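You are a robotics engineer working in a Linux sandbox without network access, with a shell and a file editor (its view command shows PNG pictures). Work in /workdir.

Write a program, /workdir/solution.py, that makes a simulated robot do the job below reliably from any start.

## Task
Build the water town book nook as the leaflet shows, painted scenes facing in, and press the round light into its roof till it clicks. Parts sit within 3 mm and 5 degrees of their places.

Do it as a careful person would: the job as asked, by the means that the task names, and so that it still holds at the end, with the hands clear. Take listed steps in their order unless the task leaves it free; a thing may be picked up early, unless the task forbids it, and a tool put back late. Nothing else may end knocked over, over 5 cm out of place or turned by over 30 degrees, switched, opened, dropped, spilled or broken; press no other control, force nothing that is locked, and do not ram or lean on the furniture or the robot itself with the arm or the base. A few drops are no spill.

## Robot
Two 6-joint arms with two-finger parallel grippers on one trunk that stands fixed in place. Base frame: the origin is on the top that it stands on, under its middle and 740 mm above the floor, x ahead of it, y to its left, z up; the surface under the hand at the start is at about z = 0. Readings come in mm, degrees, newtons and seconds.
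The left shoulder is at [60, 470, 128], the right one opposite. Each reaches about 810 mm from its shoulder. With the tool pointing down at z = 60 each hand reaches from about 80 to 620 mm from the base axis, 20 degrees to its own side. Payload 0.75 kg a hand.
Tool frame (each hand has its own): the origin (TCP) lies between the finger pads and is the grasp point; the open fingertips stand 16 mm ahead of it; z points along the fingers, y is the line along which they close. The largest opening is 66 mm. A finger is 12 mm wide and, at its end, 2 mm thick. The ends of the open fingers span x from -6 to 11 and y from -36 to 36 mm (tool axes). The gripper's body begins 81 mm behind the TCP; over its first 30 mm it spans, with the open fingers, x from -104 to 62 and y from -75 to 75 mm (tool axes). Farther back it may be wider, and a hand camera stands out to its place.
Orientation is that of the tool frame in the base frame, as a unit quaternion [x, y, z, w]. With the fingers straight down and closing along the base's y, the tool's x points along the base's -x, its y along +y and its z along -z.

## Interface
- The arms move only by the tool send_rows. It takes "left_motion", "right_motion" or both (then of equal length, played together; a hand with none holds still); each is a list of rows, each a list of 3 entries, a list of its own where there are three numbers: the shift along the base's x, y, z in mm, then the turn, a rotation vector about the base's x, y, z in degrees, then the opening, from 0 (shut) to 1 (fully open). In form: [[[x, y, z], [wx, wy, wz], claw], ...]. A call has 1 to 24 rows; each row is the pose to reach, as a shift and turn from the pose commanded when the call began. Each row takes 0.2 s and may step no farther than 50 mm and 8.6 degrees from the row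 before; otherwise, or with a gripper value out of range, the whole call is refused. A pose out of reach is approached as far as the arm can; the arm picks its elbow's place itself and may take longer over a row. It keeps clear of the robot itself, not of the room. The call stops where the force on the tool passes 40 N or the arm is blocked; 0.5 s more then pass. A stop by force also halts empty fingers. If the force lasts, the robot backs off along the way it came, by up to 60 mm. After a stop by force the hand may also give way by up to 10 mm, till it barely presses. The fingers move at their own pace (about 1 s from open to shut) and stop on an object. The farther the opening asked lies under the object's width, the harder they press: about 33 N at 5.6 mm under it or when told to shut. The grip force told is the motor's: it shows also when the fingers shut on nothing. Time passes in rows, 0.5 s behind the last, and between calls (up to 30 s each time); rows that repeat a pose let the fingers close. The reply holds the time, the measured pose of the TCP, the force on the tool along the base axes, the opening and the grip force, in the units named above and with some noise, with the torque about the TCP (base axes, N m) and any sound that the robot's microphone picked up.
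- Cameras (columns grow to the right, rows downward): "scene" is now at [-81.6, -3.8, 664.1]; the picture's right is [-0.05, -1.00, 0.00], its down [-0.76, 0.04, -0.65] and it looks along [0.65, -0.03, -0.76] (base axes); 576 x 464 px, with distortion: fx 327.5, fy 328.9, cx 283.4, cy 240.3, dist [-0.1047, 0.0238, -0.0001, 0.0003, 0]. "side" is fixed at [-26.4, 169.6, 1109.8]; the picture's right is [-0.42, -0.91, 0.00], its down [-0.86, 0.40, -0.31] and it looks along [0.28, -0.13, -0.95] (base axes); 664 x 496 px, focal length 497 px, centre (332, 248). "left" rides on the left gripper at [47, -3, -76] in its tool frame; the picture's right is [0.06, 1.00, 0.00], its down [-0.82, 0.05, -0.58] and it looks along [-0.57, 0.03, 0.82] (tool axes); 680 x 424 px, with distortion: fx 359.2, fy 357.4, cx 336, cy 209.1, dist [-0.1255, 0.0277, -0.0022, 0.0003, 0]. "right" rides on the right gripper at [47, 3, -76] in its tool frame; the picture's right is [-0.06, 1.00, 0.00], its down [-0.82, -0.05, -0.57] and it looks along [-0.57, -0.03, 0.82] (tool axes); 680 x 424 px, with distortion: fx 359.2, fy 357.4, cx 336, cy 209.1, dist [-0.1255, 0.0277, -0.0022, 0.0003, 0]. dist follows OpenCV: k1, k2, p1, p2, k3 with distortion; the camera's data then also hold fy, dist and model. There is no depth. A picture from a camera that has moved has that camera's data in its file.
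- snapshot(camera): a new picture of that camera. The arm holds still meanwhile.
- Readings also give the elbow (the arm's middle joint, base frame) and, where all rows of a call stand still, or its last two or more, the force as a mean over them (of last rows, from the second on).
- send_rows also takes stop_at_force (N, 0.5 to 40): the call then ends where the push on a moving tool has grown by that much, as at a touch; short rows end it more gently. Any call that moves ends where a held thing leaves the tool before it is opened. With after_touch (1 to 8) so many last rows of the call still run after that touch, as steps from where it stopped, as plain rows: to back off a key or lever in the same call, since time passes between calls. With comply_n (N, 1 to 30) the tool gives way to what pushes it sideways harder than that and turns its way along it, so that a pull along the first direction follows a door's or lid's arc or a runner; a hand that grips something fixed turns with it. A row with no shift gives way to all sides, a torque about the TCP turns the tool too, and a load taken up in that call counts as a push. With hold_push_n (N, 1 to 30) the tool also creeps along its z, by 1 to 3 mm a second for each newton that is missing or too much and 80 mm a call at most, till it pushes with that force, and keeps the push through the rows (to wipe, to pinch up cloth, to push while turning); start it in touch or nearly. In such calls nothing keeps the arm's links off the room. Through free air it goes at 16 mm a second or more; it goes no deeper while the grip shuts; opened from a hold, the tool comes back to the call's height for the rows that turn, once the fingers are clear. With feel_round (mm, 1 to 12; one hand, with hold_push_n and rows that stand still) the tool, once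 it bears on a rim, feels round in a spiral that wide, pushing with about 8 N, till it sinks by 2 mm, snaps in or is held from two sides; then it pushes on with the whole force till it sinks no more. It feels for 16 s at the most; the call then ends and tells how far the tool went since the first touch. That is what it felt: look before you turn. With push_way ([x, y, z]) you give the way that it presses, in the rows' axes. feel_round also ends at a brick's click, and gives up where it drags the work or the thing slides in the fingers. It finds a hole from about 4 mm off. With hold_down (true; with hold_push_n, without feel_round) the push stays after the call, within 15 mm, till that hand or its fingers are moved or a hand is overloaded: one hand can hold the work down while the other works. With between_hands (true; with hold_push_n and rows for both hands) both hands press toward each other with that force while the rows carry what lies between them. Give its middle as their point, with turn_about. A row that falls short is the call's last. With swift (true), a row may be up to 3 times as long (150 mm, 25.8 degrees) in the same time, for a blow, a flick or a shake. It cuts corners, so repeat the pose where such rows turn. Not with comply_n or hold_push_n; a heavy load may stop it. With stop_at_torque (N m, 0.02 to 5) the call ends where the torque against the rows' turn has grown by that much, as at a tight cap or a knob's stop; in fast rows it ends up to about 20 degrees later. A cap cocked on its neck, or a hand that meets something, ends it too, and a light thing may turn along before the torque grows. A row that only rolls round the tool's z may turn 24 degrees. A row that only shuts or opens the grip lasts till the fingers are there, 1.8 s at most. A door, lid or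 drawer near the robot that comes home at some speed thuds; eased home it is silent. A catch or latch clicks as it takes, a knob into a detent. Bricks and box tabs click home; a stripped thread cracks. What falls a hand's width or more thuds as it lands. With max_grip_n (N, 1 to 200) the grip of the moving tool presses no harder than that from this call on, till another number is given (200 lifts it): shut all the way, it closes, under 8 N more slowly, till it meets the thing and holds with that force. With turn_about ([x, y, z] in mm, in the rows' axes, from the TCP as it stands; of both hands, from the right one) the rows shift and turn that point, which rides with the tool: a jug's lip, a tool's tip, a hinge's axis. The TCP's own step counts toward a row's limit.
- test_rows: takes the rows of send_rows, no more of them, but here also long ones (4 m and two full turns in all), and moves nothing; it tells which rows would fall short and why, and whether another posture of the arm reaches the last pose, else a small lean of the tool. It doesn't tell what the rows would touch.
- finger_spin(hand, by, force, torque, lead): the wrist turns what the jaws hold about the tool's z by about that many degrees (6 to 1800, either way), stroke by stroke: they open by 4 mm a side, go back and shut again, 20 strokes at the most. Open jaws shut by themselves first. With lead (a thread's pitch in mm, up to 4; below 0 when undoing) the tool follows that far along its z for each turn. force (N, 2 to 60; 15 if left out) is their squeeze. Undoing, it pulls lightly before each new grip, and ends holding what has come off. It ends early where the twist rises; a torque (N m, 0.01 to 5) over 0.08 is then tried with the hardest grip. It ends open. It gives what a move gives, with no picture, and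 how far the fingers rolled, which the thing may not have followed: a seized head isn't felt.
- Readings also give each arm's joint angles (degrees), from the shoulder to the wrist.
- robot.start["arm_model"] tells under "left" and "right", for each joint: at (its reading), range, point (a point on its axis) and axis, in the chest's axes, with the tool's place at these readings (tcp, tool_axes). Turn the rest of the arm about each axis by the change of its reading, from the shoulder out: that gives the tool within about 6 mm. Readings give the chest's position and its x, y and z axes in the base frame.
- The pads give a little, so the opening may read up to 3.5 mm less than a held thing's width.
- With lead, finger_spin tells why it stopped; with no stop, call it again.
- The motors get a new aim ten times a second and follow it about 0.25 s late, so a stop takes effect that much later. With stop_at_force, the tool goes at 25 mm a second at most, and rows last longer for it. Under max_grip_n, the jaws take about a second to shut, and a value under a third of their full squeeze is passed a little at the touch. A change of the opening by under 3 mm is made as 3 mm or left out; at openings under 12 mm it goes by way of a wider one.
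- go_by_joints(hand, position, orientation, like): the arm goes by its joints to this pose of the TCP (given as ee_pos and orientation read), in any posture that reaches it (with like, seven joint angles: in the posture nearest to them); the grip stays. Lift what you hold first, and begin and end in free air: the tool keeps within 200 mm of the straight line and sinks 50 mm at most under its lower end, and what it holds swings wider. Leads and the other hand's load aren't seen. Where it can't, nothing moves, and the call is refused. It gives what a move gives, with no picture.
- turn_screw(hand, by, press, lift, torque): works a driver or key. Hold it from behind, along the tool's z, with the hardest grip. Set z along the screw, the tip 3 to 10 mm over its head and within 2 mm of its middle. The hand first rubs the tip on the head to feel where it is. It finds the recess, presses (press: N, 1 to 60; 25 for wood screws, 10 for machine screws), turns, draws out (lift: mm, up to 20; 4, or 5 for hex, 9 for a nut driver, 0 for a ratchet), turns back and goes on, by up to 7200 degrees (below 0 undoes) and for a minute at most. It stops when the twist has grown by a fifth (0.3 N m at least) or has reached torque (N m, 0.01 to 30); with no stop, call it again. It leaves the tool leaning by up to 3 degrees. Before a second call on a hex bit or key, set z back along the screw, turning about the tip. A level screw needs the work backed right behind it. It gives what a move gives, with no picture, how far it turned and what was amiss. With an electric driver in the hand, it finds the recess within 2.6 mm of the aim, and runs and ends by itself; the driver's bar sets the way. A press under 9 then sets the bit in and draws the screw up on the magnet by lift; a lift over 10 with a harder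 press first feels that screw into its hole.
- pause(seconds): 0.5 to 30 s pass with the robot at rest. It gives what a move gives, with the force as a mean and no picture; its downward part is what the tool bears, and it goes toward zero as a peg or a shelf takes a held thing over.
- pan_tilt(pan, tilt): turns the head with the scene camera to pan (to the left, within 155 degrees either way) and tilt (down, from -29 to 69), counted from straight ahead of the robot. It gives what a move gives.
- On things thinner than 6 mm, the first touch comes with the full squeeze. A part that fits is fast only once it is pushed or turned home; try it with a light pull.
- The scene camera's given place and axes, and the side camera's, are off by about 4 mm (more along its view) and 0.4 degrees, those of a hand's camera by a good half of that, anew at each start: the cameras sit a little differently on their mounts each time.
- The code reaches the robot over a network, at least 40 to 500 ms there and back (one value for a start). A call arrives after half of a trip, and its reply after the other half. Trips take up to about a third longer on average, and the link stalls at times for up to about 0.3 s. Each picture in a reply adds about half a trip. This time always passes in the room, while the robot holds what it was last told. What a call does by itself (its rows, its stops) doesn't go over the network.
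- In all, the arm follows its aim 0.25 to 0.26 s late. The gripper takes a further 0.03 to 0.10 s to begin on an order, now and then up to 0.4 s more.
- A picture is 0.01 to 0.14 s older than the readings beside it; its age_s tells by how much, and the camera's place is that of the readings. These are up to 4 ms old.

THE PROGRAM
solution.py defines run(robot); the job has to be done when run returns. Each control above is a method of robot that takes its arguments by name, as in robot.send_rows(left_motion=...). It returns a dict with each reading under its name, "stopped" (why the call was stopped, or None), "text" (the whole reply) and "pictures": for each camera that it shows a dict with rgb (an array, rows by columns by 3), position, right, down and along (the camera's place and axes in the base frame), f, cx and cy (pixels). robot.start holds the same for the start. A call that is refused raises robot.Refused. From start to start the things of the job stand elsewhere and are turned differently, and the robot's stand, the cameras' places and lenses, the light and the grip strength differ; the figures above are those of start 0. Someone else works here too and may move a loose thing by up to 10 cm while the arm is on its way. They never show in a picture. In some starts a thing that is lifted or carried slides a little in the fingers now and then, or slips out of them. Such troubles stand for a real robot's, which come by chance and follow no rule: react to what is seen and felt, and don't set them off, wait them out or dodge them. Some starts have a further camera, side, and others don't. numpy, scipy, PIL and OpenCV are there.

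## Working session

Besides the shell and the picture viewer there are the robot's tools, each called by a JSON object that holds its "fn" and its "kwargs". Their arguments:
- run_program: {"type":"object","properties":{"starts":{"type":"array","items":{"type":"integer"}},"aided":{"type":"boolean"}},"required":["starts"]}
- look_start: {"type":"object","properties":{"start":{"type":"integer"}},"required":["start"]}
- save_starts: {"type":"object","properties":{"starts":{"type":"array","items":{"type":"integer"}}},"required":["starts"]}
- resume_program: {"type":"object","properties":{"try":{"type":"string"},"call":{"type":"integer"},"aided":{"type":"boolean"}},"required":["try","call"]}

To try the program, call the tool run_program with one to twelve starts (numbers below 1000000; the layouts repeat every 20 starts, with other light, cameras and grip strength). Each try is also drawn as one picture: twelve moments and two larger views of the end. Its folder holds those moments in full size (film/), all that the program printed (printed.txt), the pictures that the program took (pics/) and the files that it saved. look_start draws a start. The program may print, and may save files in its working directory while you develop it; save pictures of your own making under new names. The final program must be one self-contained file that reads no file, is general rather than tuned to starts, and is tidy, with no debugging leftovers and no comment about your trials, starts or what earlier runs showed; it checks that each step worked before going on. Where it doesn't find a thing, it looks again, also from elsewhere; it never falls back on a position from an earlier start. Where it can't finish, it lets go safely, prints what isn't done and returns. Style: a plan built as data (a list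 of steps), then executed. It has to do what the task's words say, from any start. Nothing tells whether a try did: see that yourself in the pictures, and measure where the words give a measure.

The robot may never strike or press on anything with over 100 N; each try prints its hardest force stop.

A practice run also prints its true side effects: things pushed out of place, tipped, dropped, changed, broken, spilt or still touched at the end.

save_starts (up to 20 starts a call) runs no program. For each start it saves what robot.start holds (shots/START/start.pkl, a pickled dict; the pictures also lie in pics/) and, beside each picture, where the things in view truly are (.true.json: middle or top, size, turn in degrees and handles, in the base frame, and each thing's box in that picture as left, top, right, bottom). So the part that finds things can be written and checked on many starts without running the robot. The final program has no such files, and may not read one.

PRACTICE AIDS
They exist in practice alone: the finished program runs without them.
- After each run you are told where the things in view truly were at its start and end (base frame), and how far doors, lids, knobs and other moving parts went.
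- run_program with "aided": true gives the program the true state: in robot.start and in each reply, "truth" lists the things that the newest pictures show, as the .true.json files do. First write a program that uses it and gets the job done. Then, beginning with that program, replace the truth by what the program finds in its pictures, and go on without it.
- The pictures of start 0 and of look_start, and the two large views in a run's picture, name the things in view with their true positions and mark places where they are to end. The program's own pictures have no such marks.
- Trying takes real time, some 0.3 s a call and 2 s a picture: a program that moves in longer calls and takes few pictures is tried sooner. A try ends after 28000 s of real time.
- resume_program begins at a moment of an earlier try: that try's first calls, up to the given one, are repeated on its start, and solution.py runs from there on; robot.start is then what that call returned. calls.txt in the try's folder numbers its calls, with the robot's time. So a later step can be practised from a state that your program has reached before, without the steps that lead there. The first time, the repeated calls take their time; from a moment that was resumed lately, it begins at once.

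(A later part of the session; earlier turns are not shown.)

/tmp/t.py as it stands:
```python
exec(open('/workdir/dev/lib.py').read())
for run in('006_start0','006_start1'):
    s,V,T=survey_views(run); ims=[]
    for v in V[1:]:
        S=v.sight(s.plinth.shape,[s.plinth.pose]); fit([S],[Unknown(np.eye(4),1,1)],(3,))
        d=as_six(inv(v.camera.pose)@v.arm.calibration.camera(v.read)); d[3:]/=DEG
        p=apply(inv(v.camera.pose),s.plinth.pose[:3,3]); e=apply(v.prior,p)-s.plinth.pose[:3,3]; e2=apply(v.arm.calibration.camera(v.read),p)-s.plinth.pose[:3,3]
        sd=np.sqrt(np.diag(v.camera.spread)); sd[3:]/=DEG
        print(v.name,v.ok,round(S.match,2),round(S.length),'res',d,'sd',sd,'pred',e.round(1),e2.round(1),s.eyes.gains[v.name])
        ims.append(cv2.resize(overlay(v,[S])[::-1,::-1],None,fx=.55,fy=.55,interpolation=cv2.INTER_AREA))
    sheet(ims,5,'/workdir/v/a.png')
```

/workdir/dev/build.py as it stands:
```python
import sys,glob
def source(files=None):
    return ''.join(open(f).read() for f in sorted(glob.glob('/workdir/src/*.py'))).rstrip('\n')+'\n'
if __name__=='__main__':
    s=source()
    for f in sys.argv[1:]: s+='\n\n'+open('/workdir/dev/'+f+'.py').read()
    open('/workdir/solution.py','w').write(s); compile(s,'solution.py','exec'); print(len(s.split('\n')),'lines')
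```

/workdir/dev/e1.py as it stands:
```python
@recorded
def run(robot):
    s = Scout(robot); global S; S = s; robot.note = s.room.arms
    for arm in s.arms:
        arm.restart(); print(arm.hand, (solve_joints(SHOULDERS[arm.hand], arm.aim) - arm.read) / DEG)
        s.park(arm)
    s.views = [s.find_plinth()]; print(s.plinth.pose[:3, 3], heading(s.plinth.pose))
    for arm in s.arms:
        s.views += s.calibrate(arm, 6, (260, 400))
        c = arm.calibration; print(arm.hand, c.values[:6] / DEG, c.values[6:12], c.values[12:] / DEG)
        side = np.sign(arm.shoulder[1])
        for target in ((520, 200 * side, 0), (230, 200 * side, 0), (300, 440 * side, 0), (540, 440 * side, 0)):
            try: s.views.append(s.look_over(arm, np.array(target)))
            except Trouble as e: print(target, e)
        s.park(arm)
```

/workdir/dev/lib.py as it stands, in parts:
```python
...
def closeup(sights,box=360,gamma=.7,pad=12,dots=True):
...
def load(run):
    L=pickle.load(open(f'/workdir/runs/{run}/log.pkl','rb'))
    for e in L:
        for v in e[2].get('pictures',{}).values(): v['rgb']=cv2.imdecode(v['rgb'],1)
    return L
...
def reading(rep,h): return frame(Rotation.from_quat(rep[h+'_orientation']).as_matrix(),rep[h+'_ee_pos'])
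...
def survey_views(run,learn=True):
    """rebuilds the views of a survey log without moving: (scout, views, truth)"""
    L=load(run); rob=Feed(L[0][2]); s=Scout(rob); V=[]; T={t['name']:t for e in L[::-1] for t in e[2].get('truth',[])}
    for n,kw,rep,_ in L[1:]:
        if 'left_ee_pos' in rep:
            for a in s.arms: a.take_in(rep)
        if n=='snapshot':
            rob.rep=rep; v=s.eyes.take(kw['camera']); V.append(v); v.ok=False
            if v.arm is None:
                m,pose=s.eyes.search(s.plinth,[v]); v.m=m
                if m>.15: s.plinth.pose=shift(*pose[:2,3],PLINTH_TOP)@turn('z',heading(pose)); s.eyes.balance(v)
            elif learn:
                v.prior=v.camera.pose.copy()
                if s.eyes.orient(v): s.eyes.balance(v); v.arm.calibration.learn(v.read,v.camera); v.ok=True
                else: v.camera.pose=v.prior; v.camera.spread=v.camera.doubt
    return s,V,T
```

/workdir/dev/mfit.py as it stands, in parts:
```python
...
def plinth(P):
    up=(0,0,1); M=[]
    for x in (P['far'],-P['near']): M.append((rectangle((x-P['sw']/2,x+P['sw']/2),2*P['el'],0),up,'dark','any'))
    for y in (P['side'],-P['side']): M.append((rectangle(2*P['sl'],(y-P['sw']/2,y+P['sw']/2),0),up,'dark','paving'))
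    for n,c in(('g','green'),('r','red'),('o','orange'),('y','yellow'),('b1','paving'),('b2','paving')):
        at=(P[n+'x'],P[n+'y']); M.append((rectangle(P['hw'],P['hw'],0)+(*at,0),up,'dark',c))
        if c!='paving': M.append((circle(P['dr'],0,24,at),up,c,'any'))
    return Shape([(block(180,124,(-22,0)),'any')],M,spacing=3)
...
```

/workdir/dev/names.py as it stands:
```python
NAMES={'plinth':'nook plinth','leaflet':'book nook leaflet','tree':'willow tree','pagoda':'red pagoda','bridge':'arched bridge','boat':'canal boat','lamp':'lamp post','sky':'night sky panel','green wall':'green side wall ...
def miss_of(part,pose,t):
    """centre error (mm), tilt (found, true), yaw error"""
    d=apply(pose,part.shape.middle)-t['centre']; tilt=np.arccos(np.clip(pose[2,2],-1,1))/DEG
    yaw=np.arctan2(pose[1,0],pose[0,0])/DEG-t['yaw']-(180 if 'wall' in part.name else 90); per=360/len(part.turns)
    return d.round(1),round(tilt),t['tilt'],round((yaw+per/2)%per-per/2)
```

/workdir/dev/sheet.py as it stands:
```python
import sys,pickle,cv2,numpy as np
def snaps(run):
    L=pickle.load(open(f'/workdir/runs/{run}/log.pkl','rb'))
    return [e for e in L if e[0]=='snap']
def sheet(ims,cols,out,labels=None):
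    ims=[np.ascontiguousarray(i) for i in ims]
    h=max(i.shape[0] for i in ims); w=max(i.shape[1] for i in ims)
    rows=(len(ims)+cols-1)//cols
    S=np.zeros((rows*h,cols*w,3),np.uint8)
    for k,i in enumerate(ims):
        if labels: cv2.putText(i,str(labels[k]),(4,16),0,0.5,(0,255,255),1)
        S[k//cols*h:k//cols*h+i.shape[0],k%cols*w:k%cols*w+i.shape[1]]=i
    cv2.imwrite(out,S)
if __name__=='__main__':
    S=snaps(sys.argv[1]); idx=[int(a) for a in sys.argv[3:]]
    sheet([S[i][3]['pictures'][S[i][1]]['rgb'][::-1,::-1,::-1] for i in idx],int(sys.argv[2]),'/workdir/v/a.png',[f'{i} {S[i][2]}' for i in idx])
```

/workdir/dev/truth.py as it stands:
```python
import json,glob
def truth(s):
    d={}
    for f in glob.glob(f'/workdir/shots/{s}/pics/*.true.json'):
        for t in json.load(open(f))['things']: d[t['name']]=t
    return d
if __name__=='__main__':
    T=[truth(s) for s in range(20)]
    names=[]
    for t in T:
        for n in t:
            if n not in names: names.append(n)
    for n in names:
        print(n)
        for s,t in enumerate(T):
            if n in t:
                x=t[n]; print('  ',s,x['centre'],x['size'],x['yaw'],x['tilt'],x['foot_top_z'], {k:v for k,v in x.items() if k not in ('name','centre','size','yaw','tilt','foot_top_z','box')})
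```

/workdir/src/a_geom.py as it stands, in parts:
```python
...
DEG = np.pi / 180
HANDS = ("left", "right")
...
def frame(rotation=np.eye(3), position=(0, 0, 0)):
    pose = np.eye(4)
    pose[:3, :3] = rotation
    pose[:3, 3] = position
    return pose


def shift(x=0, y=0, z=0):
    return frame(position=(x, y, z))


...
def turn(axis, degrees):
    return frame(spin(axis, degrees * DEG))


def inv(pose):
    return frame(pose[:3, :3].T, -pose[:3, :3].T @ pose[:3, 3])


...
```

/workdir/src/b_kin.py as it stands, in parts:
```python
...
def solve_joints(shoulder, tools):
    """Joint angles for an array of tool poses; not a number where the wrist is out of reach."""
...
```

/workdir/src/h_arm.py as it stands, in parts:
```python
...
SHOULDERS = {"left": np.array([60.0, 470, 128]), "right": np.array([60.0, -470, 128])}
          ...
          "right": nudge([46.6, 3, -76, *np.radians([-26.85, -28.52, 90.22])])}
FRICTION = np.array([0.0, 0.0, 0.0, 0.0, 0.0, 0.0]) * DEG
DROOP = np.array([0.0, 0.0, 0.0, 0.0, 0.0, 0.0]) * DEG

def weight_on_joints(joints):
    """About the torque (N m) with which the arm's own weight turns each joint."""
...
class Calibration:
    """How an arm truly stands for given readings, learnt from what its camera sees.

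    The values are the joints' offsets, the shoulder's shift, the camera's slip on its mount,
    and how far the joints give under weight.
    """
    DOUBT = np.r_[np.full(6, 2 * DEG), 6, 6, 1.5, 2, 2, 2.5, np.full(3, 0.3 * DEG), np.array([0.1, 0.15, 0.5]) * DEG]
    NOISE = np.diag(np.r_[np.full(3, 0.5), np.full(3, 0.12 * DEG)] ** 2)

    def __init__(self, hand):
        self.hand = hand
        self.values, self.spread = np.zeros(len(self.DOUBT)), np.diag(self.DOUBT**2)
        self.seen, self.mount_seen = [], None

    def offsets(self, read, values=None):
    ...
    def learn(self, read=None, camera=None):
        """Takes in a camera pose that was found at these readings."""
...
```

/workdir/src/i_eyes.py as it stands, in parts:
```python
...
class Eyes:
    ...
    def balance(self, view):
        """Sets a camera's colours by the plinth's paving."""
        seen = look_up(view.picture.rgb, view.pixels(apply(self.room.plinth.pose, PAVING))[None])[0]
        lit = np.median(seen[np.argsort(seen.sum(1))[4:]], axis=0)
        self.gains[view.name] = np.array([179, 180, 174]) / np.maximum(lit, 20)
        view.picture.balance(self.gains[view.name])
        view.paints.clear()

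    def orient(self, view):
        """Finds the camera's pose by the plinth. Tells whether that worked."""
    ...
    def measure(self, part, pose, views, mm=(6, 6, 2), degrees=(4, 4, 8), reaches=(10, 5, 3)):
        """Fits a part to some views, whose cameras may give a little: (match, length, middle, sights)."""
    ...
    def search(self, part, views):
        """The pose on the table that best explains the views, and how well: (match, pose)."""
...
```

{"fn": "run_program", "kwargs": {"starts": [0,1,2,3,4,5], "aided": true}}

```text
start 0: the program ran to its end; ended at 137 s after 55 calls; force stops 0; side effects: none; picture: runs/007_start0/film.png
truly, at the start (base frame, mm): red pagoda middle [375.0, 115.0, 59.0], turned -77.0 degrees; willow tree middle [468.0, -12.0, 27.0], turned 126.0 degrees; lamp post middle [255.0, 100.0, 48.0], turned -90.0 degrees; canal boat middle [171.0, 178.0, 19.0], turned -112.0 degrees; arched bridge middle [189.0, -173.0, 28.0], turned -34.0 degrees; night sky panel middle [475.0, 100.0, 91.0], turned -90.0 degrees; moon gate panel middle [475.0, 250.0, 91.0], turned -90.0 degrees; green side wall middle [350.0, 350.0, 91.0], turned -90.0 degrees; red side wall middle [360.0, -420.0, 91.0], turned 90.0 degrees; lantern beam middle [450.0, -207.0, 31.0], turned 10.0 degrees; nook roof middle [330.0, -325.0, 23.0], turned -90.0 degrees; round light middle [355.0, 397.0, 19.0], turned -25.0 degrees; nook plinth middle [320.0, -35.0, 20.0], turned -90.0 degrees; nook kit board middle [360.0, -35.0, 28.0], turned -90.0 degrees; book nook leaflet middle [625.0, -235.0, 133.0], turned -90.0 degrees
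truly, at the end (base frame, mm): red pagoda middle [375.0, 115.0, 59.0], turned -77.0 degrees; willow tree middle [468.0, -12.0, 27.0], turned 126.0 degrees; lamp post middle [255.0, 100.0, 48.0], turned -90.0 degrees; canal boat middle [171.0, 178.0, 19.0], turned -112.0 degrees; arched bridge middle [189.0, -173.0, 28.0], turned -34.0 degrees; night sky panel middle [475.0, 100.0, 91.0], turned -90.0 degrees; moon gate panel middle [475.0, 250.0, 91.0], turned -90.0 degrees; green side wall middle [350.0, 350.0, 91.0], turned -90.0 degrees; red side wall middle [360.0, -420.0, 91.0], turned 90.0 degrees; lantern beam middle [450.0, -207.0, 31.0], turned 10.0 degrees; nook roof middle [330.0, -325.0, 23.0], turned -90.0 degrees; round light middle [355.0, 397.0, 19.0], turned -25.0 degrees; book nook leaflet middle [625.0, -235.0, 133.0], turned -90.0 degrees
left [-0.05 -0.15 -0.28  0.1   0.2  -0.05]
right [-0.01 -0.37 -0.21 -0.17  0.03 -0.15]
[315.   -35.14  31.  ] 0.06682961401422087
left [-0.86 -0.03 -0.26  1.88 -2.97  2.56] [-13.78  -0.54  -0.6    0.29  -0.33   1.47] [ 0.02 -0.2  -0.08  0.   -0.    0.05]
right [ 0.14  0.38 -0.58 -0.59  1.86 -0.19] [-2.51  0.26 -0.89 -0.38 -1.09  0.02] [ 0.01 -0.04 -0.02  0.01 -0.03  0.02]
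calls 56 clock 136.5 cpu 4

start 1: the program ran to its end; ended at 151 s after 57 calls; force stops 0; side effects: none; picture: runs/007_start1/film.png
truly, at the start (base frame, mm): red pagoda middle [392.0, 271.0, 59.0], turned -80.0 degrees; willow tree middle [613.0, 444.0, 18.0], turned 24.0 degrees; lamp post middle [255.0, 100.0, 48.0], turned -90.0 degrees; canal boat middle [200.0, 322.0, 19.0], turned -156.0 degrees; arched bridge middle [227.0, -195.0, 28.0], turned -174.0 degrees; night sky panel middle [475.0, 100.0, 91.0], turned -90.0 degrees; moon gate panel middle [475.0, 250.0, 91.0], turned -90.0 degrees; green side wall middle [350.0, 350.0, 91.0], turned -90.0 degrees; red side wall middle [360.0, -420.0, 91.0], turned 90.0 degrees; lantern beam middle [463.0, -193.0, 31.0], turned -145.0 degrees; nook roof middle [330.0, -325.0, 23.0], turned -90.0 degrees; round light middle [319.0, 294.0, 22.0], turned 174.0 degrees; nook plinth middle [320.0, -35.0, 20.0], turned -90.0 degrees; nook kit board middle [360.0, -35.0, 28.0], turned -90.0 degrees; book nook leaflet middle [625.0, -235.0, 133.0], turned -90.0 degrees
truly, at the end (base frame, mm): red pagoda middle [392.0, 271.0, 59.0], turned -80.0 degrees; willow tree middle [613.0, 444.0, 18.0], turned 24.0 degrees; lamp post middle [255.0, 100.0, 48.0], turned -90.0 degrees; canal boat middle [200.0, 322.0, 19.0], turned -156.0 degrees; arched bridge middle [227.0, -195.0, 28.0], turned -174.0 degrees; night sky panel middle [475.0, 100.0, 91.0], turned -90.0 degrees; moon gate panel middle [475.0, 250.0, 91.0], turned -90.0 degrees; green side wall middle [350.0, 350.0, 91.0], turned -90.0 degrees; red side wall middle [360.0, -420.0, 91.0], turned 90.0 degrees; lantern beam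 middle [463.0, -193.0, 31.0], turned -145.0 degrees; nook roof middle [330.0, -325.0, 23.0], turned -90.0 degrees; round light middle [319.0, 294.0, 22.0], turned 174.0 degrees; book nook leaflet middle [625.0, -235.0, 133.0], turned -90.0 degrees
left [-0.   -0.19 -0.   -0.1   0.13 -0.03]
right [-0.01 -0.48 -0.36  0.12  0.08  0.02]
[312.51 -39.74  31.  ] 0.12832687891749894
left [-0.02  0.14 -0.06 -0.2  -0.74  2.57] [-9.9  -4.5  -0.02 -1.09 -2.15  1.54] [-0.11 -0.13  0.   -0.01 -0.03  0.03]
right [ 1.35 -0.04 -0.25 -2.41 -2.39  1.31] [-14.14  -4.38  -0.96   0.03   0.59   2.29] [-0.11  0.1   0.1   0.02 -0.08  0.27]
calls 58 clock 151.0 cpu 4

start 2: the program ran to its end; ended at 159 s after 58 calls; force stops 0; side effects: none; picture: runs/007_start2/film.png
truly, at the start (base frame, mm): red pagoda middle [425.0, 85.0, 59.0], turned 135.0 degrees; willow tree middle [440.0, -68.0, 27.0], turned -10.0 degrees; lamp post middle [255.0, 100.0, 48.0], turned -90.0 degrees; canal boat middle [144.0, -139.0, 19.0], turned -116.0 degrees; arched bridge middle [206.0, -211.0, 28.0], turned -102.0 degrees; night sky panel middle [475.0, 100.0, 91.0], turned -90.0 degrees; moon gate panel middle [475.0, 250.0, 91.0], turned -90.0 degrees; green side wall middle [350.0, 350.0, 91.0], turned -90.0 degrees; red side wall middle [360.0, -420.0, 91.0], turned 90.0 degrees; lantern beam middle [478.0, -176.0, 31.0], turned -109.0 degrees; nook roof middle [330.0, -325.0, 23.0], turned -90.0 degrees; round light middle [429.0, 271.0, 22.0], turned -111.0 degrees; nook plinth middle [320.0, -35.0, 20.0], turned -90.0 degrees; nook kit board middle [360.0, -35.0, 28.0], turned -90.0 degrees; book nook leaflet middle [625.0, -235.0, 133.0], turned -90.0 degrees
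truly, at the end (base frame, mm): red pagoda middle [425.0, 85.0, 59.0], turned 135.0 degrees; willow tree middle [440.0, -68.0, 27.0], turned -10.0 degrees; lamp post middle [255.0, 100.0, 48.0], turned -90.0 degrees; canal boat middle [144.0, -139.0, 19.0], turned -116.0 degrees; arched bridge middle [206.0, -211.0, 28.0], turned -102.0 degrees; night sky panel middle [475.0, 100.0, 91.0], turned -90.0 degrees; moon gate panel middle [475.0, 250.0, 91.0], turned -90.0 degrees; green side wall middle [350.0, 350.0, 91.0], turned -90.0 degrees; red side wall middle [360.0, -420.0, 91.0], turned 90.0 degrees; lantern beam middle [478.0, -176.0, 31.0], turned -109.0 degrees; nook roof middle [330.0, -325.0, 23.0], turned -90.0 degrees; round light middle [429.0, 271.0, 22.0], turned -111.0 degrees; book nook leaflet middle [625.0, -235.0, 133.0], turned -90.0 degrees
left [-0.02 -0.27 -0.16  0.1   0.2  -0.  ]
right [-0.03 -0.45  0.13  0.05 -0.08  0.1 ]
[311.93 -36.43  31.  ] -0.22179265904526418
left [ 0.08 -0.26  0.34 -0.67  2.81 -0.86] [ 3.95 -2.28 -1.12 -0.19 -2.34  4.42] [ 0.    0.22  0.13  0.02  0.02 -0.08]
right [ 0.57 -0.09 -0.03 -2.12  1.18 -2.25] [-5.19  0.56 -0.52  0.36 -3.15 -1.72] [-0.02  0.2   0.07 -0.01  0.    0.16]
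calls 59 clock 159.2 cpu 4

start 3: the program ran to its end; ended at 158 s after 56 calls; force stops 0; side effects: none; picture: runs/007_start3/film.png
truly, at the start (base frame, mm): red pagoda middle [408.0, 68.0, 59.0], turned 61.0 degrees; willow tree middle [368.0, 255.0, 27.0], turned 36.0 degrees; lamp post middle [255.0, 100.0, 48.0], turned -90.0 degrees; canal boat middle [164.0, 79.0, 19.0], turned 176.0 degrees; arched bridge middle [287.0, -195.0, 32.0], turned -105.0 degrees; night sky panel middle [475.0, 100.0, 91.0], turned -90.0 degrees; moon gate panel middle [475.0, 250.0, 91.0], turned -90.0 degrees; green side wall middle [350.0, 350.0, 91.0], turned -90.0 degrees; red side wall middle [360.0, -420.0, 91.0], turned 90.0 degrees; lantern beam middle [451.0, -225.0, 31.0], turned -88.0 degrees; nook roof middle [330.0, -325.0, 23.0], turned -90.0 degrees; round light middle [394.0, 183.0, 22.0], turned -70.0 degrees; nook plinth middle [320.0, -35.0, 20.0], turned -90.0 degrees; nook kit board middle [360.0, -35.0, 28.0], turned -90.0 degrees; book nook leaflet middle [625.0, -235.0, 133.0], turned -90.0 degrees
truly, at the end (base frame, mm): red pagoda middle [408.0, 68.0, 59.0], turned 61.0 degrees; willow tree middle [368.0, 255.0, 27.0], turned 36.0 degrees; lamp post middle [255.0, 100.0, 48.0], turned -90.0 degrees; canal boat middle [164.0, 79.0, 19.0], turned 176.0 degrees; arched bridge middle [287.0, -195.0, 32.0], turned -105.0 degrees; night sky panel middle [475.0, 100.0, 91.0], turned -90.0 degrees; moon gate panel middle [475.0, 250.0, 91.0], turned -90.0 degrees; green side wall middle [350.0, 350.0, 91.0], turned -90.0 degrees; red side wall middle [360.0, -420.0, 91.0], turned 90.0 degrees; lantern beam middle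 [451.0, -225.0, 31.0], turned -88.0 degrees; nook roof middle [330.0, -325.0, 23.0], turned -90.0 degrees; round light middle [394.0, 183.0, 22.0], turned -70.0 degrees; book nook leaflet middle [625.0, -235.0, 133.0], turned -90.0 degrees
left [ 0.01 -0.31 -0.14 -0.02  0.12  0.  ]
right [ 0.   -0.32 -0.15 -0.05 -0.01  0.12]
[321.15 -34.36  31.  ] -0.09013556484059487
left [ 1.2  -0.28  0.31 -3.36 -1.54  0.11] [-4.04  1.49 -0.08  1.97  0.71 -0.56] [ 0.01  0.21  0.11  0.02  0.04 -0.16]
right [-0.06  0.11  0.33 -1.07 -0.86 -1.21] [-2.71  2.98  0.28  1.18  0.11 -2.28] [-0.12 -0.05 -0.1  -0.    0.03 -0.2 ]
calls 57 clock 157.7 cpu 4

start 4: the program ran to its end; ended at 152 s after 58 calls; force stops 0; side effects: none; picture: runs/007_start4/film.png
truly, at the start (base frame, mm): red pagoda middle [300.0, 402.0, 59.0], turned -81.0 degrees; willow tree middle [605.0, 204.0, 18.0], turned 175.0 degrees; lamp post middle [255.0, 200.0, 48.0], turned -90.0 degrees; canal boat middle [264.0, 303.0, 28.0], turned -109.0 degrees; arched bridge middle [223.0, -94.0, 28.0], turned -175.0 degrees; night sky panel middle [475.0, 200.0, 91.0], turned -90.0 degrees; moon gate panel middle [475.0, 350.0, 91.0], turned -90.0 degrees; green side wall middle [350.0, 450.0, 91.0], turned -90.0 degrees; red side wall middle [360.0, -320.0, 91.0], turned 90.0 degrees; lantern beam middle [361.0, -364.0, 22.0], turned 3.0 degrees; nook roof middle [393.0, -191.0, 23.0], turned -61.0 degrees; round light middle [412.0, 396.0, 22.0], turned 170.0 degrees; nook plinth middle [320.0, 65.0, 20.0], turned -90.0 degrees; nook kit board middle [360.0, 65.0, 28.0], turned -90.0 degrees; book nook leaflet middle [625.0, -135.0, 133.0], turned -90.0 degrees
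truly, at the end (base frame, mm): red pagoda middle [300.0, 402.0, 59.0], turned -81.0 degrees; willow tree middle [605.0, 204.0, 18.0], turned 175.0 degrees; lamp post middle [255.0, 200.0, 48.0], turned -90.0 degrees; canal boat middle [264.0, 303.0, 28.0], turned -109.0 degrees; arched bridge middle [223.0, -94.0, 28.0], turned -175.0 degrees; night sky panel middle [475.0, 200.0, 91.0], turned -90.0 degrees; moon gate panel middle [475.0, 350.0, 91.0], turned -90.0 degrees; green side wall middle [350.0, 450.0, 91.0], turned -90.0 degrees; red side wall middle [360.0, -320.0, 91.0], turned 90.0 degrees; lantern beam middle [361.0, -364.0, 22.0], turned 3.0 degrees; nook roof middle [393.0, -191.0, 23.0], turned -61.0 degrees; round light middle [412.0, 396.0, 22.0], turned 170.0 degrees
left [ 0.02 -0.17 -0.23 -0.03  0.15  0.02]
right [ 0.   -0.68  0.28 -0.05 -0.27 -0.01]
[319.24  70.2   31.  ] 0.1479709357784869
left [ 0.28 -0.24  0.18 -0.29  1.3   1.17] [ 2.67  4.84  0.31  0.22 -0.8  -3.64] [ 0.03 -0.04 -0.   -0.01 -0.01  0.09]
right [-0.16  0.54 -0.69  2.06 -2.46 -0.56] [-9.27 -0.18 -0.58  1.14 -0.02  0.42] [-0.13  0.19  0.09 -0.02 -0.01 -0.17]
calls 59 clock 152.4 cpu 4

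start 5: the program ran to its end; ended at 144 s after 59 calls; force stops 0; side effects: none; picture: runs/007_start5/film.png
truly, at the start (base frame, mm): red pagoda middle [408.0, 114.0, 59.0], turned 1.0 degrees; willow tree middle [360.0, 282.0, 27.0], turned 46.0 degrees; lamp post middle [255.0, 100.0, 48.0], turned -90.0 degrees; canal boat middle [102.0, 96.0, 19.0], turned 99.0 degrees; arched bridge middle [219.0, -213.0, 28.0], turned 21.0 degrees; night sky panel middle [475.0, 100.0, 91.0], turned -90.0 degrees; moon gate panel middle [475.0, 250.0, 91.0], turned -90.0 degrees; green side wall middle [350.0, 350.0, 91.0], turned -90.0 degrees; red side wall middle [360.0, -420.0, 91.0], turned 90.0 degrees; lantern beam middle [392.0, -178.0, 31.0], turned -105.0 degrees; nook roof middle [330.0, -325.0, 23.0], turned -90.0 degrees; round light middle [359.0, 205.0, 22.0], turned 172.0 degrees; nook plinth middle [320.0, -35.0, 20.0], turned -90.0 degrees; nook kit board middle [360.0, -35.0, 28.0], turned -90.0 degrees; book nook leaflet middle [625.0, -235.0, 133.0], turned -90.0 degrees
truly, at the end (base frame, mm): red pagoda middle [408.0, 114.0, 59.0], turned 1.0 degrees; willow tree middle [360.0, 282.0, 27.0], turned 46.0 degrees; lamp post middle [255.0, 100.0, 48.0], turned -90.0 degrees; canal boat middle [102.0, 96.0, 19.0], turned 99.0 degrees; arched bridge middle [219.0, -213.0, 28.0], turned 21.0 degrees; night sky panel middle [475.0, 100.0, 91.0], turned -90.0 degrees; moon gate panel middle [475.0, 250.0, 91.0], turned -90.0 degrees; green side wall middle [350.0, 350.0, 91.0], turned -90.0 degrees; red side wall middle [360.0, -420.0, 91.0], turned 90.0 degrees; lantern beam middle [392.0, -178.0, 31.0], turned -105.0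 degrees; nook roof middle [330.0, -325.0, 23.0], turned -90.0 degrees; round light middle [359.0, 205.0, 22.0], turned 172.0 degrees; book nook leaflet middle [625.0, -235.0, 133.0], turned -90.0 degrees
left [-0.01 -0.15 -0.1   0.01  0.09 -0.01]
right [-0.07 -0.51  0.06 -0.02 -0.12  0.04]
[321.9  -32.14  31.  ] 0.31624962513405835
left [-0.11  0.07 -0.05  1.25  0.2   2.14] [-0.52  0.71  0.13  0.73 -2.22 -3.05] [ 0.01  0.04  0.07 -0.   -0.    0.07]
right [ 1.57  0.09 -0.07 -3.78 -1.48 -3.13] [ 0.1   3.83  0.01 -1.9  -1.09  0.43] [-0.    0.16  0.07 -0.01  0.02  0.2 ]
calls 60 clock 144.2 cpu 4
```

```bash
cd /workdir
sed -i "s/('006_start0','006_start1')/('007_start2',)/" /tmp/t.py && python /tmp/t.py && cat > dev/f1.py <<'E'
exec(open('/workdir/dev/lib.py').read())
def moves(run):
    L=load(run); D={h:[] for h in HANDS}
    for n,kw,rep,aims in L[1:]:
        if n!='send_rows' or 'refused' in rep: continue
        for h in HANDS:
            if h+'_motion' in kw:
                P=[frame(Rotation.from_rotvec(r[1],degrees=True).as_matrix()@aims[h][:3,:3],aims[h][:3,3]+r[0]) for r in kw[h+'_motion']]
                Q=solve_joints(SHOULDERS[h],np.array([aims[h]]+P)); D[h].append((Q,solve_joints(SHOULDERS[h],reading(rep,h)),rep))
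    return D
if __name__=='__main__':
  for run in sys.argv[1:]:
    for h,D in moves(run).items():
        rows=[]; way=np.zeros(6)
        for Q,r,rep in D:
            for d in np.diff(Q,axis=0): way=np.clip(way+d/(.4*DEG),-1,1)
            if len(Q)>3 and np.abs(Q[-1]-Q[-3]).max()<1e-6: rows.append(((r-Q[-1])/DEG,way.copy(),weight_on_joints(r)))
        e,w,g=map(np.array,zip(*rows)); out=[]
        for j in range(6):
            X=np.c_[-w[:,j],g[:,j]] ; c=np.linalg.lstsq(X,e[:,j],rcond=None)[0]; out.append((*c,(X@c-e[:,j]).std(),(e[:,j]-X@c).mean()))
        o=np.array(out); print(run,h[0],len(e),'fric',o[:,0],'droop',o[1:5,1].round(2),'res',o[:,2])
E
python dev/f1.py 007_start{0,1,2,3,4,5}
```

```text
left True 0.85 2138 res [-0.72  0.65 -0.1   0.14  0.1  -0.04] sd [1.42 1.69 0.47 0.27 0.23 0.08] pred [22.1 -2.5  7.8] [-0.1 -0.1  0.2] [3.25 2.83 2.5 ]
left True 0.86 2173 res [-0.58 -0.86 -0.1  -0.15  0.11 -0.08] sd [1.94 1.59 0.35 0.26 0.33 0.09] pred [-10.6  -4.3  -0.2] [ 0.  -0.   0.2] [3.25 2.83 2.5 ]
left True 0.77 1834 res [ 0.41 -0.28  0.09  0.01 -0.02 -0.06] sd [1.03 1.26 0.46 0.18 0.15 0.11] pred [ 2.6  1.7 -2.6] [ 0.3 -0.2 -0.2] [3.25 2.83 2.5 ]
left True 0.82 1947 res [-0.04  0.02 -0.26  0.01 -0.07  0.06] sd [0.98 0.91 0.48 0.14 0.15 0.09] pred [-0.2  0.8  0.1] [0.3 0.2 0.4] [3.25 2.83 2.5 ]
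left True 0.78 1725 res [ 0.21  0.26 -0.18 -0.05 -0.03 -0.02] sd [0.84 0.69 0.52 0.11 0.13 0.1 ] pred [-0.6  0.6 -1. ] [-0.5  0.3 -0.3] [3.25 2.83 2.5 ]
left True 0.81 1831 res [ 0.22  0.12  0.29  0.04 -0.    0.04] sd [0.8  0.89 0.38 0.13 0.12 0.1 ] pred [ 0.4  0.4 -0.3] [ 0.2  0.1 -0.3] [3.25 2.83 2.5 ]
left False 0.33 26 res [ 0.15 -0.15  0.11  0.    0.02 -0.01] sd [0.93 1.07 0.71 0.16 0.16 0.14] pred [0. 0. 0.] [ 0.3  0.  -0. ] [3.25 2.83 2.5 ]
left True 0.26 360 res [-0.05  0.1  -0.02 -0.03 -0.01  0.03] sd [0.77 0.73 0.64 0.13 0.14 0.12] pred [-0.6 -0.4  0.3] [-0.4 -0.2  0.1] [3.25 2.83 2.5 ]
left False 0.0 0 res [0. 0. 0. 0. 0. 0.] sd [0.89 0.85 0.76 0.16 0.16 0.15] pred [0. 0. 0.] [0. 0. 0.] [3.25 2.83 2.5 ]
left False 0.0 0 res [0. 0. 0. 0. 0. 0.] sd [0.97 1.1  0.69 0.15 0.16 0.14] pred [0. 0. 0.] [0. 0. 0.] [3.25 2.83 2.5 ]
right True 0.84 2056 res [-0.15 -0.48 -0.15 -0.03  0.02  0.06] sd [1.36 1.99 0.63 0.31 0.21 0.09] pred [14.6  7.7  6.1] [-0.2  0.1  0.2] [8.95 9.   8.7 ]
right True 0.82 2098 res [-0.17  0.78  0.24  0.17  0.08 -0.11] sd [2.18 1.93 0.46 0.31 0.36 0.08] pred [-4.5  6.4  0.7] [ 0.2 -0.3 -0.1] [8.95 9.   8.7 ]
right True 0.79 1797 res [ 0.6   0.53  0.02  0.06 -0.1  -0.08] sd [1.11 1.04 0.57 0.15 0.16 0.1 ] pred [4.3 1.  1.3] [0.1 0.1 0.2] [8.95 9.   8.7 ]
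right True 0.76 1749 res [ 0.02  0.28 -0.   -0.    0.03  0.01] sd [0.85 1.09 0.57 0.16 0.13 0.11] pred [ 0.8 -1.3 -1.1] [ 0.1 -0.3 -0. ] [8.95 9.   8.7 ]
right True 0.77 2015 res [-0.06  0.35  0.07  0.03  0.04  0.04] sd [0.8  1.07 0.38 0.16 0.12 0.08] pred [-0.   0.  -0.4] [ 0.1 -0.2 -0.1] [8.95 9.   8.7 ]
right True 0.78 1794 res [ 0.01 -0.03  0.25  0.01 -0.02 -0.03] sd [0.72 0.94 0.43 0.13 0.1  0.09] pred [ 0.2  0.  -0.5] [ 0.1  0.  -0.3] [8.95 9.   8.7 ]
right True 0.04 645 res [-0.24  0.05 -0.01 -0.03 -0.08  0.06] sd [0.78 0.83 0.6  0.13 0.14 0.12] pred [0.8 1.1 0.9] [0.5 0.7 0.5] [8.95 9.   8.7 ]
right False 0.02 2046 res [0. 0. 0. 0. 0. 0.] sd [0.8  1.   0.71 0.16 0.17 0.14] pred [ 0. -0.  0.] [ 0. -0.  0.] [8.95 9.   8.7 ]
right False 0.0 0 res [0. 0. 0. 0. 0. 0.] sd [1.03 0.96 0.89 0.17 0.17 0.15] pred [0. 0. 0.] [0. 0. 0.] [8.95 9.   8.7 ]
right False 0.0 0 res [0. 0. 0. 0. 0. 0.] sd [1.03 0.91 0.61 0.15 0.16 0.14] pred [-0. -0.  0.] [-0. -0.  0.] [8.95 9.   8.7 ]
007_start0 l 12 fric [0.27 0.42 0.21 0.12 0.01 0.22] droop [0.16 0.11 0.54 1.04] res [0.11 0.18 0.44 0.14 0.3  0.28]
007_start0 r 12 fric [0.22 0.48 0.44 0.26 0.17 0.31] droop [0.15 0.11 0.55 0.44] res [0.14 0.19 0.19 0.41 0.15 0.36]
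007_start1 l 12 fric [0.3  0.42 0.58 0.08 0.08 0.39] droop [0.1  0.17 0.46 0.13] res [0.06 0.13 0.2  0.09 0.18 0.22]
007_start1 r 12 fric [0.41 0.35 0.36 0.16 0.06 0.32] droop [0.14 0.12 0.56 0.19] res [0.11 0.1  0.27 0.11 0.16 0.11]
007_start2 l 12 fric [0.31 0.4  0.39 0.13 0.06 0.31] droop [0.12 0.15 0.37 0.42] res [0.08 0.2  0.18 0.1  0.18 0.15]
007_start2 r 12 fric [0.18 0.42 0.28 0.1  0.09 0.38] droop [0.14 0.13 0.4  0.33] res [0.16 0.1  0.21 0.2  0.12 0.27]
007_start3 l 12 fric [ 0.18  0.4   0.36 -0.01  0.13  0.31] droop [0.14 0.11 0.7  0.21] res [0.12 0.1  0.16 0.13 0.14 0.16]
007_start3 r 12 fric [0.25 0.43 0.4  0.2  0.1  0.12] droop [0.14 0.15 0.73 0.29] res [0.12 0.1  0.15 0.14 0.12 0.25]
007_start4 l 12 fric [0.28 0.3  0.37 0.08 0.12 0.31] droop [0.13 0.14 0.79 0.25] res [0.16 0.13 0.11 0.24 0.14 0.33]
007_start4 r 12 fric [0.21 0.51 0.54 0.18 0.13 0.33] droop [0.11 0.16 0.76 0.22] res [0.09 0.19 0.19 0.18 0.18 0.15]
007_start5 l 12 fric [0.28 0.39 0.53 0.13 0.03 0.4 ] droop [0.14 0.12 0.59 0.42] res [0.15 0.18 0.11 0.17 0.08 0.16]
007_start5 r 10 fric [0.31 0.49 0.32 0.06 0.25 0.31] droop [ 0.14  0.11  0.63 -0.15] res [0.03 0.21 0.24 0.11 0.11 0.13]
```

```bash
cd /workdir && python - <<'E'
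s=open('/workdir/src/h_arm.py').read()
s=s.replace("FRICTION = np.array([0.0, 0.0, 0.0, 0.0, 0.0, 0.0]) * DEG","FRICTION = np.array([0.27, 0.42, 0.40, 0.13, 0.10, 0.31]) * DEG  # how far each joint trails its aim")
s=s.replace("DROOP = np.array([0.0, 0.0, 0.0, 0.0, 0.0, 0.0]) * DEG","DROOP = np.array([0, 0.135, 0.13, 0.6, 0.3, 0]) * DEG  # for each N m of the arm's own weight")
s=s.replace("np.full(6, 2 * DEG), 6, 6, 1.5,","np.array([1, 0.6, 0.6, 2.2, 2.2, 2.2]) * DEG, 8, 6, 1.2,")
s=s.replace("    DOUBT = np.r_[np.array([1, 0.6, 0.6, 2.2, 2.2, 2.2]) * DEG, 8, 6, 1.2, 2, 2, 2.5, np.full(3, 0.3 * DEG), np.array([0.1, 0.15, 0.5]) * DEG]","    DOUBT = np.r_[np.array([1, 0.6, 0.6, 2.2, 2.2, 2.2]) * DEG, 8, 6, 1.2, 2, 2, 2.5,\n                  np.array([0.3, 0.3, 0.3, 0.05, 0.08, 0.4]) * DEG]")
open('/workdir/src/h_arm.py','w').write(s)
s=open('/workdir/dev/lib.py').read()
s=s.replace("if s.eyes.orient(v): s.eyes.balance(v); v.arm.calibration.learn(v.read,v.camera); v.ok=True","if len(v.arm.calibration.seen)<6 and s.eyes.orient(v): s.eyes.balance(v); v.arm.calibration.learn(v.read,v.camera); v.ok=True")
s+='''
def true_pose(s,part,T):
    """rough true pose in the scout's frame (upright parts only)"""
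    t=T[NAMES[part.name]]; off=s.plinth.pose@inv(shift(*T['nook plinth']['centre'][:2],31))
    return off@shift(*t['centre'])@turn('z',t['yaw']+(180 if 'wall' in part.name else 90))@shift(*-part.shape.middle)
def to_truth(s,T): return shift(*T['nook plinth']['centre'][:2],31)@inv(s.plinth.pose)
'''
open('/workdir/dev/lib.py','w').write(s)
E
cat > dev/t2.py <<'E'
exec(open('/workdir/dev/lib.py').read())
ims=[]; labels=[]
for run in sys.argv[1:]:
    s,V,T=survey_views(run); print(run,{k:v.round(2).tolist() for k,v in s.eyes.gains.items()})
    for n in ('leaflet','roof','sky','green wall','red wall','gate','tree','pagoda','bridge','beam','light','lamp','boat'):
        t=time.time(); p=s.room.parts[n]; m,pose=s.eyes.search(p,V)
        if pose is None: print(n,'none'); continue
        m2,pose,S=s.eyes.measure(p,pose,V,(3,3,2),(3,3,5),(5,3))
        print(' ',n,round(m,2),round(m2,2),*miss_of(p,to_truth(s,T)@pose,T[NAMES[n]]),round(time.time()-t,1),len(S))
        if m>.3: p.pose=pose
        if S: ims.append(closeup([max(S,key=lambda x:x.length)],250)); labels.append(n)
sheet(ims,7,'/workdir/v/a.png',labels)
E
python dev/t2.py 007_start0 007_start4
```

```text
007_start0 {'scene': [1.24, 1.23, 1.23], 'left': [1.1, 1.05, 1.03], 'right': [1.23, 1.15, 1.11]}
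  leaflet 0.34 0.33 [230.  184.2   0.9] 1 0 180 2.9 5
  roof 0.83 0.83 [ 0.1 -0.3 -0.7] 0 0 0 1.7 12
  sky 0.87 0.87 [ 0.1 -0.2 -0. ] 0 0 -180 1.8 15
  green wall 0.27 0.25 [ 552.7 -837.1   -9.1] 3 0 -82 4.5 4
  red wall 0.69 0.7 [ 0.1 -0.4 -0.5] 0 0 0 4.6 8
  gate 0.32 0.32 [  62.5 -633.4   -9.9] 2 0 -179 2.5 10
  tree 0.6 0.6 [ 0.3 -0.4  0.7] 90 91 0 4.4 14
  pagoda 0.12 0.12 [-261.2  265.8  -16.2] 6 0 36 3.9 5
  bridge 0.31 0.31 [348.6  -6.4 -12.7] 3 9 -56 4.2 16
  beam 0.81 0.81 [ 0.2 -0.1 -0.8] 0 0 0 3.2 14
  light 0.34 0.34 [ 188.2 -440.3    0.7] 89 21 -7 6.1 12
  lamp 0.66 0.66 [ 0.  -0.1  0.2] 0 0 0 3.8 12
  boat 0.16 0.16 [ -11.1 -612.1   -3.4] 2 0 -50 4.8 5
007_start4 {'scene': [1.16, 1.12, 1.13], 'left': [1.11, 1.13, 1.2], 'right': [1.08, 1.02, 1.03]}
  leaflet 0.27 0.27 [-499.2 -581.8   -0.7] 1 0 90 2.3 4
  roof 0.85 0.83 [ 0.2 -0.1 -0.4] 0 0 -1 1.9 14
  sky 0.89 0.89 [-0. -0.  0.] 0 0 180 1.7 16
  green wall 0.26 0.28 [ 284.7 -721.8  -11.7] 3 0 -121 3.5 8
  red wall 0.65 0.63 [ 0.5 -0.7 -0.4] 0 0 0 4.1 9
  gate 0.39 0.44 [  66.4 -336.4   -9. ] 5 0 -178 2.7 15
  tree 0.56 0.54 [-0.2 -0.2  1. ] 89 91 -5 3.0 9
  pagoda 0.14 0.16 [-239.5  -33.3  -15.1] 9 0 0 3.4 5
  bridge 0.83 0.83 [ 0.4 -0.  -0.6] 9 9 0 3.5 13
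  beam 0.46 0.44 [-3.5 15.8 -7.6] 98 0 13 4.3 3
  light 0.88 0.88 [ 0.3  0.8 -0.6] 1 0 -6 3.2 7
  lamp 0.67 0.67 [ 0.  -0.1  0.1] 0 0 0 3.8 12
  boat 0.15 0.16 [-101.9  142.1  -13.8] 3 0 -70 4.9 4
```

```bash
cd /workdir && cat > dev/t3.py <<'E'
exec(open('/workdir/dev/lib.py').read())
ims=[]; labels=[]
s,V,T=survey_views(sys.argv[1])
for n,p in s.room.parts.items():
    if n!='plinth' and T[NAMES[n]]['tilt']<30: p.pose=true_pose(s,p,T)
for n in sys.argv[2:]:
    p=s.room.parts[n]
    m2,pose,S=s.eyes.measure(p,p.pose,V,(3,3,2),(3,3,5),(5,3)); print(n,round(m2,2),*miss_of(p,to_truth(s,T)@pose,T[NAMES[n]]))
    S.sort(key=lambda x:-x.length)
    for x in S[:6:2]+S[5:6]: ims.append(closeup([x],250)); labels.append(f'{n} {x.match:.2f}')
sheet(ims,8,'/workdir/v/a.png',labels)
E
python dev/t3.py 007_start4 leaflet "green wall" "red wall" gate sky pagoda boat lamp && echo ok
```

```text
leaflet 0.91 [3.2 0.3 2.2] 1 0 0
green wall 0.73 [-0.1  0.2 -0.4] 0 0 0
red wall 0.63 [ 0.4 -0.6 -0.4] 0 0 0
gate 0.62 [-0.3 -0.2 -0.3] 1 0 0
sky 0.7 [-0.1  0.2  0. ] 0 0 0
pagoda 0.57 [0.1 0.7 0.5] 1 0 0
boat 0.75 [-0.  -0.1 -0.6] 1 0 0
lamp 0.67 [ 0.  -0.1  0.1] 0 0 0
ok
```

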